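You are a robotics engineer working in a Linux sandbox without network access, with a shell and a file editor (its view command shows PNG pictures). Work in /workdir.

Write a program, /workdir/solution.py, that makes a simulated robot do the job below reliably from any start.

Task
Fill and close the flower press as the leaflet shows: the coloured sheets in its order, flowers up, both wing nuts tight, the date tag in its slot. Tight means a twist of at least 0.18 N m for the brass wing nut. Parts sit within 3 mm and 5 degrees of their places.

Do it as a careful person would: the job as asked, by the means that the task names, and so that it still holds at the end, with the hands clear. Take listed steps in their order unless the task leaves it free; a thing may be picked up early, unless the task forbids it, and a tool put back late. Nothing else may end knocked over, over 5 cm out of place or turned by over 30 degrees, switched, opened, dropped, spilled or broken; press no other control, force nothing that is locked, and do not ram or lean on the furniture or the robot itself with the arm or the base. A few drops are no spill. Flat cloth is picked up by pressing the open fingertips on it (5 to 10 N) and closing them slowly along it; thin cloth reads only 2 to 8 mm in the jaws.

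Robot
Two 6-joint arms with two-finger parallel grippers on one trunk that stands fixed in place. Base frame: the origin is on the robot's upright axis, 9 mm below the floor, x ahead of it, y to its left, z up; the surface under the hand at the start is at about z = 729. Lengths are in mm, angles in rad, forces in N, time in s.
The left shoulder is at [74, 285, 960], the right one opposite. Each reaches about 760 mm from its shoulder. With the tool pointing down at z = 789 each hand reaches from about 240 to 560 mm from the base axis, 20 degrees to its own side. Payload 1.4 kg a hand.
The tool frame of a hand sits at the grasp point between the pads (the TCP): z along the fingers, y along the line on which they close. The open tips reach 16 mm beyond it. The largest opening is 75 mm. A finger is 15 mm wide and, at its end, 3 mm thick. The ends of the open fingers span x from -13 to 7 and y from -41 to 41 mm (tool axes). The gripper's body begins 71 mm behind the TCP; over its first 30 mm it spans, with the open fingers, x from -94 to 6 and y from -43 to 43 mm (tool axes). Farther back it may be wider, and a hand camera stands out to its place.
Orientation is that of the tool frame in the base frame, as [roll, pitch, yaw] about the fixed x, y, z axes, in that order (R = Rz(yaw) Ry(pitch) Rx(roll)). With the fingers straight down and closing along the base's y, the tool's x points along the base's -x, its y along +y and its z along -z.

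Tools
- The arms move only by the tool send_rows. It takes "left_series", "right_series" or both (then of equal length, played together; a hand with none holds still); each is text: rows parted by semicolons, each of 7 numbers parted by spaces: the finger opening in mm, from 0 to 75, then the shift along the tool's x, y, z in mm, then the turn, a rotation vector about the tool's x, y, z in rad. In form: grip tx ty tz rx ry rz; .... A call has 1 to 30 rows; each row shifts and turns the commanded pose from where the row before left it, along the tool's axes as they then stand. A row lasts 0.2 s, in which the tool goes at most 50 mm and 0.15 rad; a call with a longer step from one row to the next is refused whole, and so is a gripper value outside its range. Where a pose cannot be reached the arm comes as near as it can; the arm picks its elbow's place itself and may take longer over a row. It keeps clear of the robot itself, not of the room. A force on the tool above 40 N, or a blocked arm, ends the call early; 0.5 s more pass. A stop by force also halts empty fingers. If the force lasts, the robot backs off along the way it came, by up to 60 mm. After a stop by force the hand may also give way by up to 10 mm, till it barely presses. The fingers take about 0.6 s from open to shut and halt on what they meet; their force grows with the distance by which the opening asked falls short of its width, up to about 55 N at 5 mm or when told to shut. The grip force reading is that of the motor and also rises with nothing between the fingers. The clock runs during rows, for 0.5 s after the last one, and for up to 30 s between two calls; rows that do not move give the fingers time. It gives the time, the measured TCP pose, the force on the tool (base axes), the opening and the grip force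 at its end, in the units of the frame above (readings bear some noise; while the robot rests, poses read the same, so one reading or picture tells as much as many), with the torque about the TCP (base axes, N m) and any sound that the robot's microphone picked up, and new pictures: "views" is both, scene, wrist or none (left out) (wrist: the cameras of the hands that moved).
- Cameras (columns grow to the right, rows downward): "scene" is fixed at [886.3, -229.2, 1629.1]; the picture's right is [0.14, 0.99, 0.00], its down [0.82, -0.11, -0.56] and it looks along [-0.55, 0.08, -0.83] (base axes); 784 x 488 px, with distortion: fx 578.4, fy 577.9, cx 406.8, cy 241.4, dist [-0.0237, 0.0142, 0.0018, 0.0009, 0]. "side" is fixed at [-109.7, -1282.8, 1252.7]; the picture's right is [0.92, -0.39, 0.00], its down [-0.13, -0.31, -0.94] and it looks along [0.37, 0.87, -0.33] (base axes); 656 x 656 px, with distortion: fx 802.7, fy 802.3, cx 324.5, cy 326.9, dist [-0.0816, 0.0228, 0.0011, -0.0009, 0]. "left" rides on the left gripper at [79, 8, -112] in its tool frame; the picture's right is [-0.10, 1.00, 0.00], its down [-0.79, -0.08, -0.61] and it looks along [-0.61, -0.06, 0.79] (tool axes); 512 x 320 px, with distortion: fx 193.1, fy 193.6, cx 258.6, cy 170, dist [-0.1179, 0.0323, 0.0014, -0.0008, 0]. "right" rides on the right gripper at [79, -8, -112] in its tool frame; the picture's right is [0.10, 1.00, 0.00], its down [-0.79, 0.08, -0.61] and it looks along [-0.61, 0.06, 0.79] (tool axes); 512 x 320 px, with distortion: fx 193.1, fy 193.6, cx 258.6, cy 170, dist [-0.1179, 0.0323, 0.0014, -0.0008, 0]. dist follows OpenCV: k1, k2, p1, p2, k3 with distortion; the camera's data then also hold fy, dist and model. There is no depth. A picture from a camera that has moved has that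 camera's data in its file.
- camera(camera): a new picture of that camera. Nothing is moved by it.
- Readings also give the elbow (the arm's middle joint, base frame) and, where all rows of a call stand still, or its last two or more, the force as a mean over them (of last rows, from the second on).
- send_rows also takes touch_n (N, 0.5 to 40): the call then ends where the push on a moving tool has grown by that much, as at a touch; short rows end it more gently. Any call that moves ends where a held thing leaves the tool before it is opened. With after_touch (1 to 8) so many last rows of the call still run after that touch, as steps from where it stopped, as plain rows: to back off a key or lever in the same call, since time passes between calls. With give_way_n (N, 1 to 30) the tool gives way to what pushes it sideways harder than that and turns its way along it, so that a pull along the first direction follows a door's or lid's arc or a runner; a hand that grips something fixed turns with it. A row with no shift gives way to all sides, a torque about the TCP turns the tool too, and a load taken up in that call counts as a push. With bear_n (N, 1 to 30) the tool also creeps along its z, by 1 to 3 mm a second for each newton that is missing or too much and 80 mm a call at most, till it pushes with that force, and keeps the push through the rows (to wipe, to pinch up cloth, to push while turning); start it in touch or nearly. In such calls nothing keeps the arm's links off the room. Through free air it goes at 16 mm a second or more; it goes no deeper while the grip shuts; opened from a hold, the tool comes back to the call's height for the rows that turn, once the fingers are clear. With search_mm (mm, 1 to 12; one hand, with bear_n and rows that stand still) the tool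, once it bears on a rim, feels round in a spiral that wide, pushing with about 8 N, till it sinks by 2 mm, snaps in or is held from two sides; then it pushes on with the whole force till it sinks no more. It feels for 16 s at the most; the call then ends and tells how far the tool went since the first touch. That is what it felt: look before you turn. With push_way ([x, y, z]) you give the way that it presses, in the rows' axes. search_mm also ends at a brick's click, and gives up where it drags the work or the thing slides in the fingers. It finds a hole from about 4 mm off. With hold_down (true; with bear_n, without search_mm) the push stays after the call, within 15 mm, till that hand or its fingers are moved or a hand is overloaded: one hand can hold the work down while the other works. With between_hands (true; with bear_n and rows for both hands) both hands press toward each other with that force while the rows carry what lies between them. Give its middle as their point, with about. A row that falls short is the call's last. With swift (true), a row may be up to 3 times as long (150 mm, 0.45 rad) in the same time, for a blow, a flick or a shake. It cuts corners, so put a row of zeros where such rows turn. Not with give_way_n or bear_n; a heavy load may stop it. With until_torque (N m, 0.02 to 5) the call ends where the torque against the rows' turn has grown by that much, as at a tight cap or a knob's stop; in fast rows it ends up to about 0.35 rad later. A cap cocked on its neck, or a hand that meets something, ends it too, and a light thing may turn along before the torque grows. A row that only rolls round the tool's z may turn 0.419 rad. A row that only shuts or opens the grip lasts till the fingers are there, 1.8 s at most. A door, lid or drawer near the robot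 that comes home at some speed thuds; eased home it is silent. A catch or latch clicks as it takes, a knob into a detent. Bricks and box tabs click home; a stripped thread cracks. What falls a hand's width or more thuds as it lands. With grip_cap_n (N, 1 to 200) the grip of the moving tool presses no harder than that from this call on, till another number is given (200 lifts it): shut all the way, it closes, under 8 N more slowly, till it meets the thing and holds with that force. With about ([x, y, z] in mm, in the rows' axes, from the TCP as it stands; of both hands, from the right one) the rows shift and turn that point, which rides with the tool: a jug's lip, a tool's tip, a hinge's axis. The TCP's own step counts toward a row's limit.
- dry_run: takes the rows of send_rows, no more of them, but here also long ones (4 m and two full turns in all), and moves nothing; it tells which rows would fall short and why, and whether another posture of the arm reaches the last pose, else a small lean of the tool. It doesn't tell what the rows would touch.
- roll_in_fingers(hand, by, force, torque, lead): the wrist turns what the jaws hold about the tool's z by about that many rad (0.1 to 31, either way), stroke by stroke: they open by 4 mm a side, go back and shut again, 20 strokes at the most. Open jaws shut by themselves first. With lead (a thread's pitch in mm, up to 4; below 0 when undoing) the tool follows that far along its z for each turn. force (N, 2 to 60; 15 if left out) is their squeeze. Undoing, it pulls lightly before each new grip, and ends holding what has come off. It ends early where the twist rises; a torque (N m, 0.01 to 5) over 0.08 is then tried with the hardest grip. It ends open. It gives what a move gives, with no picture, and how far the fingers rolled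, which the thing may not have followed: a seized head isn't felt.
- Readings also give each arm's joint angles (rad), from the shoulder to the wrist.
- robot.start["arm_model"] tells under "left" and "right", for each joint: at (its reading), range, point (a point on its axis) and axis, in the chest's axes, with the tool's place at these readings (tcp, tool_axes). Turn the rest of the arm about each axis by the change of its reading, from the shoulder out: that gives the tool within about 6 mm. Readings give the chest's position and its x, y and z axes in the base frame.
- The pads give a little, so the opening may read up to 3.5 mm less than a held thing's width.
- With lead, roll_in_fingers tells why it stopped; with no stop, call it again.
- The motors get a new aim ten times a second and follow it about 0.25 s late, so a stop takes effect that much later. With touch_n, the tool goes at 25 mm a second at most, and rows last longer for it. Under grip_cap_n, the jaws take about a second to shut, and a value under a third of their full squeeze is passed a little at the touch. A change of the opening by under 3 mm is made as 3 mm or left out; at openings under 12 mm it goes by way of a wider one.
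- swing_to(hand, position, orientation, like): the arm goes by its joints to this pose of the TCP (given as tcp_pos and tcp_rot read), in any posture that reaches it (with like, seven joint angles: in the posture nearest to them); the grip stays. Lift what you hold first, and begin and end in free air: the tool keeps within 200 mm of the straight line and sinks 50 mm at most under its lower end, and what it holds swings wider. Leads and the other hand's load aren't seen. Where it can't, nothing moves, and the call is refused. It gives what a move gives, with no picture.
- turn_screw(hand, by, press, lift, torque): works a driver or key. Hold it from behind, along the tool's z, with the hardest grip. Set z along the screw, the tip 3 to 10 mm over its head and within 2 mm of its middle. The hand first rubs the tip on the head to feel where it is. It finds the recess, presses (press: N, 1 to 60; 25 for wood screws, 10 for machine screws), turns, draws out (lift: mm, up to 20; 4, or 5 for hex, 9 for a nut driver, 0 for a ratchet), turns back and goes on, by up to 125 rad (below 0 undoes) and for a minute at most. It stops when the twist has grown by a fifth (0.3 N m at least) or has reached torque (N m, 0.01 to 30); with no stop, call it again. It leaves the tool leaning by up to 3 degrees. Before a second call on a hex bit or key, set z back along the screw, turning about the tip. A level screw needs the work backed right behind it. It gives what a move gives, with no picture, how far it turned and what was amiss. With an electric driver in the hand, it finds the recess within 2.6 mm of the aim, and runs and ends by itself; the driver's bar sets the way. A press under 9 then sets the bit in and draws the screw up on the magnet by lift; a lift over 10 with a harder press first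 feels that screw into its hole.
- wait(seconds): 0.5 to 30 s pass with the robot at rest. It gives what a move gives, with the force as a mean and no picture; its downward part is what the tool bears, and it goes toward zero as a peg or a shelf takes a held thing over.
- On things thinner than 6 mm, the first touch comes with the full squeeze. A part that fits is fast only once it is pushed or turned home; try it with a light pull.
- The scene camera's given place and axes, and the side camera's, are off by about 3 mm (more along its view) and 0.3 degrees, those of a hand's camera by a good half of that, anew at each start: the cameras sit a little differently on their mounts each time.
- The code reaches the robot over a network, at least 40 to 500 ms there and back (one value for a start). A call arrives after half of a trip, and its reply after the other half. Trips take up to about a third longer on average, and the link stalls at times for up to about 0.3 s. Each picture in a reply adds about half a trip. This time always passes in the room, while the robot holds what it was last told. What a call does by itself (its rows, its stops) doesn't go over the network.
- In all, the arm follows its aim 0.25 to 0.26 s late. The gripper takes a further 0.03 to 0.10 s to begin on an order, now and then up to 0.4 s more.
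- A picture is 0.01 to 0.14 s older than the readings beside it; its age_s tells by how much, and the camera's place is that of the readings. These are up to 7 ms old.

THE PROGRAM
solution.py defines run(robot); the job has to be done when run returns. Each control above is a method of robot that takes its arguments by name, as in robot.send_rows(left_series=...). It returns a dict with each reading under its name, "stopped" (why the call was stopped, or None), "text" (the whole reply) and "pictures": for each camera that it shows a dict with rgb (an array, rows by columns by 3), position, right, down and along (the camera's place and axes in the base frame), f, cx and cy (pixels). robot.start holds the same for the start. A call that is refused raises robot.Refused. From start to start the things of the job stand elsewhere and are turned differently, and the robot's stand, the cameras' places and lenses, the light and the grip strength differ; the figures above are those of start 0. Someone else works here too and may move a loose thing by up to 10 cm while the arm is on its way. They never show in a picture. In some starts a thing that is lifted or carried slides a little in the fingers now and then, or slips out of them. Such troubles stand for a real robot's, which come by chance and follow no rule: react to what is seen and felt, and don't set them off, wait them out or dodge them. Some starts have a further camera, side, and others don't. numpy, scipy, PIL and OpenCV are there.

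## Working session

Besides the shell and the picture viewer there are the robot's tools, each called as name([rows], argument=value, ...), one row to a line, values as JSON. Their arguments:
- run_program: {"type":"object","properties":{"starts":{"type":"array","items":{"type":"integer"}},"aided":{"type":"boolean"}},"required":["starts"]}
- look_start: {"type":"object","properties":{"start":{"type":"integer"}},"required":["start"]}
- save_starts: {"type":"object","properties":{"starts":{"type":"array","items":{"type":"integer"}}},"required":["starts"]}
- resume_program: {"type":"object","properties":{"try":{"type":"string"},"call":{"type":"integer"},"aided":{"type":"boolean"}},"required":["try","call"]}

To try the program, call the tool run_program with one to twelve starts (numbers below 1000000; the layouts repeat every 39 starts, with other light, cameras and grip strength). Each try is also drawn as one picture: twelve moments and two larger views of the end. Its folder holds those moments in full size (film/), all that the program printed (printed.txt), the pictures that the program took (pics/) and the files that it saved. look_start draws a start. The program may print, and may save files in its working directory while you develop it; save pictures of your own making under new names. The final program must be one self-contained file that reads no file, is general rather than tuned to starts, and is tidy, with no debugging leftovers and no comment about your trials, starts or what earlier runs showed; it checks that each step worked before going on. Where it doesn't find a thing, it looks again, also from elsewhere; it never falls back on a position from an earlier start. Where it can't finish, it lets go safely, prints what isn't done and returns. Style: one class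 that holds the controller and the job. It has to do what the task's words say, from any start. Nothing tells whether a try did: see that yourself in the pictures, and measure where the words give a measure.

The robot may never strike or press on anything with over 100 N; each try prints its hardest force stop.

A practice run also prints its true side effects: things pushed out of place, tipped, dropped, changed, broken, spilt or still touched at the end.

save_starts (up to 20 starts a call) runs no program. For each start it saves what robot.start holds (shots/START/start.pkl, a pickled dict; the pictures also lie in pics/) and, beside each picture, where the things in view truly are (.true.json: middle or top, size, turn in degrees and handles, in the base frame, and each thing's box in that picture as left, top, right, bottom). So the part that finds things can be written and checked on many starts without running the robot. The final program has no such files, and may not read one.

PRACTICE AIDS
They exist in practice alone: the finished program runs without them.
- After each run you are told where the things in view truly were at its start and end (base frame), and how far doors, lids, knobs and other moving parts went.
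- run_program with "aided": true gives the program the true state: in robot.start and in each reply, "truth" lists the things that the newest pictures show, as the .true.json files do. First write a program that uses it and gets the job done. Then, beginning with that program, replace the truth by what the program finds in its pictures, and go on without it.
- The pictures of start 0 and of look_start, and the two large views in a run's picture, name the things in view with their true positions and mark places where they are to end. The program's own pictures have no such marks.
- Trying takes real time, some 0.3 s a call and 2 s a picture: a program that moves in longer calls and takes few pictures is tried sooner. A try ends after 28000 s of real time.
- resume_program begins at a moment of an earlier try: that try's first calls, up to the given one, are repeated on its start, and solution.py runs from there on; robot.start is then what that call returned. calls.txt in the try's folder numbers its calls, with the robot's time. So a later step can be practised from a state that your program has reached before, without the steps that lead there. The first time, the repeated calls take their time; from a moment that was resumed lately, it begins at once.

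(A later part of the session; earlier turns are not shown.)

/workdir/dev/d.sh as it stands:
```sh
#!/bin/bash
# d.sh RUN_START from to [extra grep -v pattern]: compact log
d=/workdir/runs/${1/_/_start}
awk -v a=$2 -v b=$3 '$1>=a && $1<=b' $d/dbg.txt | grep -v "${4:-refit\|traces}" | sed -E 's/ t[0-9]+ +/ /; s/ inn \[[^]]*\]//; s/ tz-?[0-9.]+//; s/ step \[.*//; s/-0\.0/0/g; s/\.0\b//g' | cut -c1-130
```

run_program(starts=[231,233,263,267,252,253,265,271])

```text
start 231: the program ran to its end; ended at 1650 s after 742 calls; force stops 0; side effects: none; picture: runs/038_start231/film.png
truly, at the start (base frame, mm): corrugated spacer middle [386.0, 101.0, 736.0], turned -97.0 degrees; daisy blotter sheet middle [508.0, -407.0, 735.0], turned -97.0 degrees; corrugated spacer middle [475.0, 90.0, 736.0], turned -97.0 degrees; violet blotter sheet middle [329.0, -386.0, 735.0], turned -97.0 degrees; corrugated spacer middle [564.0, 80.0, 736.0], turned -97.0 degrees; poppy blotter sheet middle [597.0, -417.0, 735.0], turned -97.0 degrees; corrugated spacer middle [654.0, 70.0, 736.0], turned -97.0 degrees; fern blotter sheet middle [418.0, -396.0, 735.0], turned -97.0 degrees; corrugated spacer middle [564.0, -167.0, 736.0], turned -97.0 degrees; flower press top middle [645.0, -176.0, 740.0], turned -97.0 degrees; brass washer middle [374.0, -89.0, 735.0], turned -97.0 degrees; brass washer middle [361.0, -198.0, 735.0], turned -97.0 degrees; date tag middle [367.0, -144.0, 749.0], turned -97.0 degrees; brass wing nut middle [605.0, -47.0, 732.0], turned -32.0 degrees; brass wing nut middle [332.0, -95.0, 732.0], turned -79.0 degrees; badge press ram middle [480.0, 392.0, 848.0], slid to -0.0 (shut 0.0, open 52.0)
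truly, at the end (base frame, mm): corrugated spacer middle [480.0, -156.0, 740.0], turned -97.0 degrees; daisy blotter sheet middle [479.0, -157.0, 743.0], turned -97.0 degrees; corrugated spacer middle [479.0, -157.0, 746.0], turned -97.0 degrees; violet blotter sheet middle [480.0, -157.0, 749.0], turned -97.0 degrees; corrugated spacer middle [480.0, -157.0, 752.0], turned -97.0 degrees; poppy blotter sheet middle [480.0, -157.0, 755.0], turned -97.0 degrees; corrugated spacer middle [479.0, -157.0, 764.0], turned -97.0 degrees; fern blotter sheet middle [480.0, -157.0, 761.0], turned -97.0 degrees; corrugated spacer middle [480.0, -157.0, 758.0], turned -97.0 degrees; flower press top middle [480.0, -156.0, 772.0], turned -97.0 degrees; brass washer middle [489.0, -79.0, 779.0], turned -89.0 degrees; brass washer middle [470.0, -233.0, 779.0], turned -98.0 degrees; date tag middle [480.0, -155.0, 794.0], turned -97.0 degrees; brass wing nut middle [489.0, -79.0, 788.0], turned 161.0 degrees; brass wing nut middle [470.0, -234.0, 788.0], turned -100.0 degrees; badge press lever middle [465.0, 394.0, 1062.0], turned to -0.0 degrees (shut 0.0, open 70.0)
truly, parts that move: badge press ram slides from 0 (shut) to 52 (open) mm: -0 at the start, -0 to -0 on the way, -0 at the end; badge press lever turns from 0 (shut) to 70 (open) degrees: -0 at the start, -0 to -0 on the way, -0 at the end
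calls 742 real 2522 s, of it robot 2451 s

start 233: the program ran to its end; ended at 1481 s after 692 calls; force stops 0; side effects: none; picture: runs/038_start233/film.png
truly, at the start (base frame, mm): corrugated spacer middle [320.0, 244.0, 734.0], turned -90.0 degrees; daisy blotter sheet middle [502.0, -245.0, 733.0], turned -90.0 degrees; corrugated spacer middle [410.0, 244.0, 734.0], turned -90.0 degrees; violet blotter sheet middle [322.0, -246.0, 733.0], turned -90.0 degrees; corrugated spacer middle [500.0, 245.0, 734.0], turned -90.0 degrees; poppy blotter sheet middle [592.0, -245.0, 733.0], turned -90.0 degrees; corrugated spacer middle [590.0, 245.0, 734.0], turned -90.0 degrees; fern blotter sheet middle [412.0, -246.0, 733.0], turned -90.0 degrees; corrugated spacer middle [529.0, 0.0, 734.0], turned -90.0 degrees; flower press top middle [611.0, 0.0, 738.0], turned -90.0 degrees; brass washer middle [330.0, 54.0, 732.0], turned -90.0 degrees; brass washer middle [331.0, -56.0, 732.0], turned -90.0 degrees; date tag middle [331.0, -1.0, 747.0], turned -90.0 degrees; brass wing nut middle [247.0, 207.0, 717.0], turned -87.0 degrees; brass wing nut middle [524.0, 116.0, 729.0], turned 17.0 degrees; flower press base middle [444.0, 0.0, 759.0], turned -90.0 degrees
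truly, at the end (base frame, mm): corrugated spacer middle [444.0, -1.0, 738.0], turned -90.0 degrees; daisy blotter sheet middle [444.0, -1.0, 741.0], turned -90.0 degrees; corrugated spacer middle [444.0, 0.0, 744.0], turned -90.0 degrees; violet blotter sheet middle [445.0, 0.0, 746.0], turned -90.0 degrees; corrugated spacer middle [445.0, -1.0, 749.0], turned -90.0 degrees; poppy blotter sheet middle [444.0, 0.0, 752.0], turned -90.0 degrees; corrugated spacer middle [444.0, 0.0, 761.0], turned -90.0 degrees; fern blotter sheet middle [445.0, -1.0, 758.0], turned -90.0 degrees; corrugated spacer middle [444.0, -1.0, 755.0], turned -90.0 degrees; flower press top middle [443.0, 0.0, 769.0], turned -90.0 degrees; brass washer middle [444.0, 77.0, 777.0], turned -90.0 degrees; brass washer middle [443.0, -78.0, 777.0], turned -91.0 degrees; date tag middle [443.0, 0.0, 791.0], turned -91.0 degrees; brass wing nut middle [444.0, 78.0, 786.0], turned 81.0 degrees; brass wing nut middle [444.0, -78.0, 786.0], turned -9.0 degrees; badge press lever middle [363.0, 544.0, 1060.0], turned to -0.0 degrees (shut 0.0, open 70.0)
truly, parts that move: badge press lever turns from 0 (shut) to 70 (open) degrees: -0 at the start, -0 to -0 on the way, -0 at the end
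calls 692 real 2285 s, of it robot 2208 s

start 263: the program ran to its end; ended at 1713 s after 791 calls; force stops 0; side effects: none; picture: runs/038_start263/film.png
truly, at the start (base frame, mm): corrugated spacer middle [315.0, 204.0, 746.0], turned -84.0 degrees; daisy blotter sheet middle [546.0, -264.0, 745.0], turned -84.0 degrees; corrugated spacer middle [405.0, 213.0, 746.0], turned -84.0 degrees; violet blotter sheet middle [367.0, -283.0, 745.0], turned -84.0 degrees; corrugated spacer middle [494.0, 223.0, 746.0], turned -84.0 degrees; poppy blotter sheet middle [636.0, -255.0, 745.0], turned -84.0 degrees; corrugated spacer middle [584.0, 233.0, 746.0], turned -84.0 degrees; fern blotter sheet middle [457.0, -274.0, 745.0], turned -84.0 degrees; corrugated spacer middle [548.0, -18.0, 746.0], turned -84.0 degrees; flower press top middle [630.0, -9.0, 750.0], turned -84.0 degrees; brass washer middle [345.0, 16.0, 745.0], turned -84.0 degrees; brass washer middle [357.0, -93.0, 745.0], turned -84.0 degrees; date tag middle [351.0, -39.0, 759.0], turned -84.0 degrees; brass wing nut middle [551.0, -132.0, 742.0], turned 20.0 degrees; brass wing nut middle [286.0, -197.0, 731.0], turned 116.0 degrees; flower press base middle [464.0, -27.0, 771.0], turned -84.0 degrees
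truly, at the end (base frame, mm): corrugated spacer middle [464.0, -27.0, 750.0], turned -84.0 degrees; daisy blotter sheet middle [464.0, -27.0, 753.0], turned -84.0 degrees; corrugated spacer middle [463.0, -27.0, 756.0], turned 96.0 degrees; violet blotter sheet middle [464.0, -27.0, 759.0], turned -84.0 degrees; corrugated spacer middle [464.0, -28.0, 762.0], turned -84.0 degrees; poppy blotter sheet middle [463.0, -28.0, 765.0], turned -84.0 degrees; corrugated spacer middle [463.0, -27.0, 774.0], turned -84.0 degrees; fern blotter sheet middle [463.0, -28.0, 771.0], turned -84.0 degrees; corrugated spacer middle [463.0, -26.0, 768.0], turned -84.0 degrees; flower press top middle [463.0, -26.0, 782.0], turned -84.0 degrees; brass washer middle [455.0, 50.0, 789.0], turned -54.0 degrees; brass washer middle [471.0, -104.0, 789.0], turned -83.0 degrees; date tag middle [463.0, -27.0, 804.0], turned -84.0 degrees; brass wing nut middle [455.0, 51.0, 798.0], turned -160.0 degrees; brass wing nut middle [472.0, -105.0, 798.0], turned 147.0 degrees; badge press lever middle [328.0, 507.0, 1073.0], turned to -0.0 degrees (shut 0.0, open 70.0)
truly, parts that move: badge press lever turns from 0 (shut) to 70 (open) degrees: -0 at the start, -0 to -0 on the way, -0 at the end; badge press ram slides from 0 (shut) to 52 (open) mm: -0 at the start, -0 to -0 on the way, -0 at the end
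calls 791 real 2481 s, of it robot 2382 s

start 267: the program ran to its end; ended at 1523 s after 711 calls; force stops 0; side effects: none; picture: runs/038_start267/film.png
truly, at the start (base frame, mm): corrugated spacer middle [298.0, 210.0, 750.0], turned -88.0 degrees; daisy blotter sheet middle [494.0, -274.0, 749.0], turned -88.0 degrees; corrugated spacer middle [388.0, 213.0, 750.0], turned -88.0 degrees; violet blotter sheet middle [314.0, -280.0, 749.0], turned -88.0 degrees; corrugated spacer middle [478.0, 216.0, 750.0], turned -88.0 degrees; poppy blotter sheet middle [584.0, -271.0, 749.0], turned -88.0 degrees; corrugated spacer middle [568.0, 219.0, 750.0], turned -88.0 degrees; fern blotter sheet middle [404.0, -277.0, 749.0], turned -88.0 degrees; corrugated spacer middle [514.0, -28.0, 750.0], turned -88.0 degrees; flower press top middle [596.0, -25.0, 754.0], turned -88.0 degrees; brass washer middle [314.0, 20.0, 749.0], turned -88.0 degrees; brass washer middle [318.0, -90.0, 749.0], turned -88.0 degrees; date tag middle [316.0, -35.0, 763.0], turned -88.0 degrees; brass wing nut middle [645.0, 183.0, 734.0], turned 97.0 degrees; brass wing nut middle [248.0, -299.0, 737.0], turned 87.0 degrees; flower press base middle [429.0, -31.0, 776.0], turned -88.0 degrees
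truly, at the end (base frame, mm): corrugated spacer middle [429.0, -30.0, 754.0], turned -88.0 degrees; daisy blotter sheet middle [428.0, -31.0, 757.0], turned -88.0 degrees; corrugated spacer middle [428.0, -30.0, 760.0], turned -88.0 degrees; violet blotter sheet middle [429.0, -30.0, 763.0], turned -88.0 degrees; corrugated spacer middle [428.0, -31.0, 766.0], turned -88.0 degrees; poppy blotter sheet middle [428.0, -30.0, 769.0], turned -88.0 degrees; corrugated spacer middle [429.0, -31.0, 778.0], turned -88.0 degrees; fern blotter sheet middle [428.0, -30.0, 775.0], turned -88.0 degrees; corrugated spacer middle [428.0, -30.0, 772.0], turned 92.0 degrees; flower press top middle [428.0, -30.0, 786.0], turned -88.0 degrees; brass washer middle [426.0, 47.0, 794.0], turned -94.0 degrees; brass washer middle [430.0, -108.0, 794.0], turned -87.0 degrees; date tag middle [428.0, -29.0, 808.0], turned -88.0 degrees; brass wing nut middle [427.0, 47.0, 803.0], turned 98.0 degrees; brass wing nut middle [431.0, -109.0, 803.0], turned 20.0 degrees
truly, parts that move: badge press lever turns from 0 (shut) to 70 (open) degrees: -0 at the start, -0 to -0 on the way, -0 at the end
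calls 711 real 2334 s, of it robot 2251 s

start 252: the program ran to its end; ended at 1692 s after 666 calls; force stops 0; side effects: none; picture: runs/038_start252/film.png
truly, at the start (base frame, mm): corrugated spacer middle [311.0, 187.0, 734.0], turned -83.0 degrees; daisy blotter sheet middle [548.0, -277.0, 733.0], turned -83.0 degrees; corrugated spacer middle [400.0, 198.0, 734.0], turned -83.0 degrees; violet blotter sheet middle [370.0, -299.0, 733.0], turned -83.0 degrees; corrugated spacer middle [489.0, 209.0, 734.0], turned -83.0 degrees; poppy blotter sheet middle [638.0, -267.0, 733.0], turned -83.0 degrees; corrugated spacer middle [579.0, 220.0, 734.0], turned -83.0 degrees; fern blotter sheet middle [459.0, -288.0, 733.0], turned -83.0 degrees; corrugated spacer middle [547.0, -31.0, 734.0], turned -83.0 degrees; flower press top middle [628.0, -21.0, 738.0], turned -83.0 degrees; brass washer middle [344.0, 0.0, 732.0], turned -83.0 degrees; brass washer middle [357.0, -109.0, 732.0], turned -83.0 degrees; date tag middle [350.0, -55.0, 747.0], turned -83.0 degrees; brass wing nut middle [383.0, 10.0, 729.0], turned 45.0 degrees; brass wing nut middle [287.0, -14.0, 729.0], turned -170.0 degrees; flower press base middle [462.0, -41.0, 759.0], turned -83.0 degrees
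truly, at the end (base frame, mm): corrugated spacer middle [463.0, -41.0, 738.0], turned -83.0 degrees; daisy blotter sheet middle [462.0, -41.0, 741.0], turned -83.0 degrees; corrugated spacer middle [463.0, -41.0, 744.0], turned -83.0 degrees; violet blotter sheet middle [462.0, -42.0, 746.0], turned -83.0 degrees; corrugated spacer middle [463.0, -41.0, 749.0], turned -83.0 degrees; poppy blotter sheet middle [462.0, -41.0, 752.0], turned -83.0 degrees; corrugated spacer middle [463.0, -41.0, 761.0], turned -84.0 degrees; fern blotter sheet middle [462.0, -41.0, 758.0], turned -83.0 degrees; corrugated spacer middle [463.0, -41.0, 755.0], turned -84.0 degrees; flower press top middle [462.0, -40.0, 769.0], turned -84.0 degrees; brass washer middle [453.0, 37.0, 777.0], turned -22.0 degrees; brass washer middle [471.0, -118.0, 777.0], turned -84.0 degrees; date tag middle [461.0, -40.0, 791.0], turned -84.0 degrees; brass wing nut middle [453.0, 37.0, 786.0], turned 23.0 degrees; brass wing nut middle [471.0, -118.0, 786.0], turned -177.0 degrees; badge press lever middle [319.0, 491.0, 1060.0], turned to -0.0 degrees (shut 0.0, open 70.0)
truly, parts that move: badge press lever turns from 0 (shut) to 70 (open) degrees: -0 at the start, -0 to -0 on the way, -0 at the end; badge press ram slides from 0 (shut) to 52 (open) mm: -0 at the start, -0 to -0 on the way, -0 at the end
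calls 666 real 2516 s, of it robot 2457 s

start 253: the program ran to its end; ended at 1581 s after 702 calls; force stops 0; side effects: none; picture: runs/038_start253/film.png
truly, at the start (base frame, mm): corrugated spacer middle [345.0, 115.0, 737.0], turned -89.0 degrees; daisy blotter sheet middle [536.0, -371.0, 736.0], turned -89.0 degrees; corrugated spacer middle [435.0, 117.0, 737.0], turned -89.0 degrees; violet blotter sheet middle [356.0, -375.0, 736.0], turned -89.0 degrees; corrugated spacer middle [525.0, 119.0, 737.0], turned -89.0 degrees; poppy blotter sheet middle [626.0, -369.0, 736.0], turned -89.0 degrees; corrugated spacer middle [615.0, 121.0, 737.0], turned -89.0 degrees; fern blotter sheet middle [446.0, -373.0, 736.0], turned -89.0 degrees; corrugated spacer middle [559.0, -126.0, 737.0], turned -89.0 degrees; flower press top middle [641.0, -124.0, 741.0], turned -89.0 degrees; brass washer middle [360.0, -75.0, 736.0], turned -89.0 degrees; brass washer middle [362.0, -185.0, 736.0], turned -89.0 degrees; date tag middle [361.0, -130.0, 750.0], turned -89.0 degrees; brass wing nut middle [403.0, -153.0, 733.0], turned -102.0 degrees; brass wing nut middle [280.0, -266.0, 724.0], turned 140.0 degrees; flower press base middle [474.0, -128.0, 762.0], turned -89.0 degrees
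truly, at the end (base frame, mm): corrugated spacer middle [475.0, -127.0, 741.0], turned -89.0 degrees; daisy blotter sheet middle [475.0, -128.0, 744.0], turned -89.0 degrees; corrugated spacer middle [474.0, -127.0, 747.0], turned -89.0 degrees; violet blotter sheet middle [475.0, -127.0, 750.0], turned -89.0 degrees; corrugated spacer middle [475.0, -128.0, 753.0], turned -89.0 degrees; poppy blotter sheet middle [474.0, -127.0, 756.0], turned -88.0 degrees; corrugated spacer middle [473.0, -127.0, 765.0], turned -89.0 degrees; fern blotter sheet middle [474.0, -128.0, 762.0], turned -89.0 degrees; corrugated spacer middle [475.0, -127.0, 759.0], turned -89.0 degrees; flower press top middle [475.0, -128.0, 773.0], turned -89.0 degrees; brass washer middle [473.0, -50.0, 780.0], turned -59.0 degrees; brass washer middle [477.0, -205.0, 780.0], turned -89.0 degrees; date tag middle [475.0, -128.0, 795.0], turned -89.0 degrees; brass wing nut middle [473.0, -49.0, 789.0], turned -124.0 degrees; brass wing nut middle [476.0, -205.0, 789.0], turned 139.0 degrees; badge press lever middle [384.0, 416.0, 1064.0], turned to -0.0 degrees (shut 0.0, open 70.0)
truly, parts that move: badge press lever turns from 0 (shut) to 70 (open) degrees: -0 at the start, -0 to -0 on the way, -0 at the end
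calls 702 real 2488 s, of it robot 2412 s

start 265: the program ran to its end; ended at 1503 s after 719 calls; force stops 0; side effects: none; picture: runs/038_start265/film.png
truly, at the start (base frame, mm): corrugated spacer middle [365.0, 270.0, 741.0], turned -92.0 degrees; daisy blotter sheet middle [525.0, -227.0, 740.0], turned -92.0 degrees; corrugated spacer middle [455.0, 267.0, 741.0], turned -92.0 degrees; violet blotter sheet middle [345.0, -219.0, 740.0], turned -92.0 degrees; corrugated spacer middle [545.0, 263.0, 741.0], turned -92.0 degrees; poppy blotter sheet middle [615.0, -230.0, 740.0], turned -92.0 degrees; corrugated spacer middle [635.0, 259.0, 741.0], turned -92.0 degrees; fern blotter sheet middle [435.0, -223.0, 740.0], turned -92.0 degrees; corrugated spacer middle [563.0, 17.0, 741.0], turned -92.0 degrees; flower press top middle [645.0, 14.0, 745.0], turned -92.0 degrees; brass washer middle [367.0, 80.0, 739.0], turned -92.0 degrees; brass washer middle [363.0, -30.0, 739.0], turned -92.0 degrees; date tag middle [365.0, 25.0, 754.0], turned -92.0 degrees; brass wing nut middle [599.0, -111.0, 736.0], turned 3.0 degrees; brass wing nut middle [398.0, 133.0, 736.0], turned -51.0 degrees; flower press base middle [478.0, 21.0, 766.0], turned -92.0 degrees
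truly, at the end (base frame, mm): corrugated spacer middle [477.0, 21.0, 745.0], turned -93.0 degrees; daisy blotter sheet middle [478.0, 21.0, 748.0], turned -93.0 degrees; corrugated spacer middle [478.0, 21.0, 751.0], turned -93.0 degrees; violet blotter sheet middle [478.0, 21.0, 754.0], turned -93.0 degrees; corrugated spacer middle [478.0, 21.0, 757.0], turned -93.0 degrees; poppy blotter sheet middle [477.0, 20.0, 760.0], turned -93.0 degrees; corrugated spacer middle [478.0, 20.0, 769.0], turned -93.0 degrees; fern blotter sheet middle [478.0, 20.0, 766.0], turned -93.0 degrees; corrugated spacer middle [478.0, 21.0, 763.0], turned -93.0 degrees; flower press top middle [477.0, 20.0, 777.0], turned -93.0 degrees; brass washer middle [481.0, 98.0, 784.0], turned -123.0 degrees; brass washer middle [474.0, -57.0, 784.0], turned -26.0 degrees; date tag middle [478.0, 20.0, 799.0], turned -93.0 degrees; brass wing nut middle [474.0, -57.0, 793.0], turned -16.0 degrees; brass wing nut middle [481.0, 99.0, 793.0], turned -78.0 degrees; badge press lever middle [422.0, 568.0, 1067.0], turned to -0.0 degrees (shut 0.0, open 70.0)
truly, parts that move: badge press lever turns from 0 (shut) to 70 (open) degrees: -0 at the start, -0 to -0 on the way, -0 at the end
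calls 719 real 2382 s, of it robot 2315 s

start 271: the program ran to its end; ended at 1549 s after 727 calls; force stops 0; side effects: none; picture: runs/038_start271/film.png
truly, at the start (base frame, mm): corrugated spacer middle [332.0, 231.0, 739.0], turned -94.0 degrees; daisy blotter sheet middle [481.0, -269.0, 738.0], turned -94.0 degrees; corrugated spacer middle [421.0, 226.0, 739.0], turned -94.0 degrees; violet blotter sheet middle [301.0, -258.0, 738.0], turned -94.0 degrees; corrugated spacer middle [511.0, 220.0, 739.0], turned -94.0 degrees; poppy blotter sheet middle [571.0, -274.0, 738.0], turned -94.0 degrees; corrugated spacer middle [601.0, 215.0, 739.0], turned -94.0 degrees; fern blotter sheet middle [391.0, -263.0, 738.0], turned -94.0 degrees; corrugated spacer middle [524.0, -26.0, 739.0], turned -94.0 degrees; flower press top middle [606.0, -31.0, 743.0], turned -94.0 degrees; brass washer middle [330.0, 41.0, 737.0], turned -94.0 degrees; brass washer middle [323.0, -69.0, 737.0], turned -94.0 degrees; date tag middle [326.0, -14.0, 752.0], turned -94.0 degrees; brass wing nut middle [262.0, -62.0, 734.0], turned 85.0 degrees; brass wing nut middle [433.0, -147.0, 734.0], turned 161.0 degrees; flower press base middle [439.0, -21.0, 764.0], turned -94.0 degrees
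truly, at the end (base frame, mm): corrugated spacer middle [439.0, -19.0, 743.0], turned -94.0 degrees; daisy blotter sheet middle [439.0, -20.0, 746.0], turned -94.0 degrees; corrugated spacer middle [440.0, -20.0, 749.0], turned -94.0 degrees; violet blotter sheet middle [440.0, -20.0, 752.0], turned -94.0 degrees; corrugated spacer middle [439.0, -20.0, 755.0], turned -94.0 degrees; poppy blotter sheet middle [439.0, -21.0, 758.0], turned -94.0 degrees; corrugated spacer middle [439.0, -20.0, 766.0], turned -94.0 degrees; fern blotter sheet middle [439.0, -21.0, 763.0], turned -94.0 degrees; corrugated spacer middle [439.0, -20.0, 760.0], turned -94.0 degrees; flower press top middle [439.0, -20.0, 774.0], turned -94.0 degrees; brass washer middle [444.0, 58.0, 782.0], turned -55.0 degrees; brass washer middle [433.0, -98.0, 782.0], turned -84.0 degrees; date tag middle [438.0, -20.0, 796.0], turned -94.0 degrees; brass wing nut middle [445.0, 58.0, 791.0], turned 101.0 degrees; brass wing nut middle [434.0, -98.0, 791.0], turned -165.0 degrees; badge press lever middle [395.0, 528.0, 1065.0], turned to -0.0 degrees (shut 0.0, open 70.0)
truly, parts that move: badge press lever turns from 0 (shut) to 70 (open) degrees: -0 at the start, -0 to -0 on the way, -0 at the end
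calls 727 real 2401 s, of it robot 2325 s
```

```bash
cd /workdir; cp solution.py dev/sol_038.py; for d in runs/038_*; do grep "!! adv\|!! stro" $d/dbg.txt | cut -c1-110 | sed "s/^/${d: -3} /"; done; grep -h "pre-open" runs/03[78]_*/dbg.txt | awk '{v=$NF; if (v=="]") v=$(NF-1); sub(/\]/,"",v); if (v+0>0.2) printf "%s ", v}'
```

```text
231 61 t148 !! advance the right arm didn't finish a move (stopped in row 6 (right hand): the held thing left the 
233 178 t365 !! advance the left hand doesn't settle over the spacer
263 80 t192 !! advance the left arm didn't finish a move (stopped in row 6 (left hand): the held thing left the to
263 122 t275 !! advance the right arm didn't finish a move (stopped in row 8 (right hand): the held thing left the
265 341 t660 !! advance the right arm didn't finish a move (stopped in row 11 (right hand): the held thing left th
271 58 t145 !! advance the right arm didn't finish a move (stopped in row 6 (right hand): the held thing left the 
0.36 0.41 0.36 0.35 0.37 0.35 0.35 0.36 0.36 0.35 0.36 0.35 0.36 0.36 0.42 0.39 0.37 0.37 0.39 0.36 0.35 0.38 0.38 0.4 0.38 0.35 0.35 0.35 0.36 0.35 0.35 0.41 0.36 0.41 0.38 0.39 0.37 0.35 0.36 0.39 0.37 0.28 0.35 0.42 
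```

View /workdir/runs/038_start267/film.png

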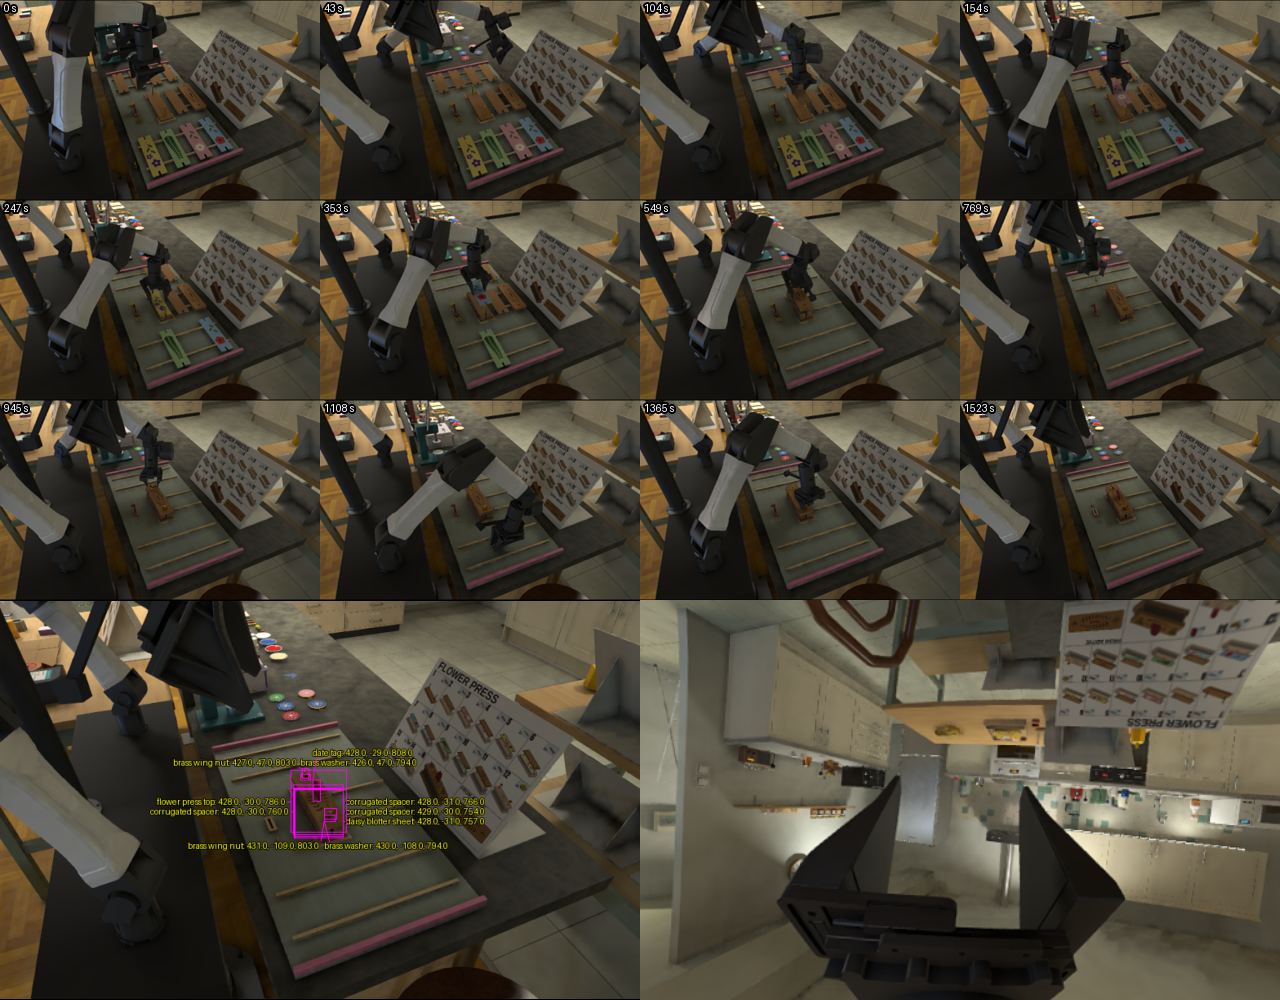

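```bash
cd /workdir/dev; ./d.sh 038_233 160 192 'traces\|refit\|grip'
```

```text
160 shift [0 0 20]
162 look r [-0.8 -33.3 62.2 91.9 11.6 -0.4] n249 0.81 o66 F [4.7 3.8 -1.5]
162 seated True [0.1 -0.1 29.6 0 0 0]
162 ===== spacer
162 approach left spacer [85 32.2 22.1 -90 12 0] 66 
166 look l [75.3 29.6 47.9 -90.3 11.6 0.4] n220 0.97 o65.6 F [1.6 -1.1 0.6]
168 look l [80.7 32 31.3 -90.1 11.8 0.5] n207 0.96 o65.6 F [3.7 -2.5 -0.1]
170 look l [84.9 30.5 36.5 -90 12.4 -0.2] n219 0.98 o65.6 F [-3.4 1.9 1.2]
172 look l [81.6 27.2 41.3 -90 12.1 -0.1] n220 0.97 o65.6 F [0.3 1.1 -2]
174 look l [88.5 34.1 41.6 -88.6 11.5 -1.1] n215 0.97 o65.6 F [-2.6 1.7 1.6]
176 look l [83.5 33.6 37.6 -89 10.9 -0.2] n212 0.96 o65.6 F [1.7 0 -1.8]
178 look l [82.2 32 38.3 -90 11.3 0.1] n219 0.98 o65.6 F [1.1 -1.1 -1.5]
178 !! approach the left hand doesn't settle over the spacer
178 !! advance the left hand doesn't settle over the spacer
178 ===== spacer
178 approach left spacer [85.5 3.8 22.5 -90 24 0] 66 
180 look l [95 6 58.8 -89.5 24.1 -0.7] n271 0.92 o65.6 F [-2.7 1.7 0.9]
182 look l [89.9 5.8 36.2 -90.1 24 -0.5] n257 0.93 o65.6 F [-7.9 3.8 1.1]
184 look l [86.8 5.7 37 -89.9 24 -0.3] n264 0.93 o65.6 F [-1.4 0.8 1.8]
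186 look l [85.3 5.5 34.8 -89.8 24.1 0] n254 0.94 o65.6 F [-2.3 0.1 0.4]
186 shift [0 0 -12.3]
189 look l [86.3 5.4 22.3 -89.8 24.3 -0.2] n150 0.89 o51.4 F [2 -2 3]
189 shift [0 0 20]
191 look l [84.5 6.6 33.5 -89.9 24 0.3] n166 0.93 o51.4 F [1 -0.8 -2]
191 insert [0 3.8 86.8 -90 24 0]
```

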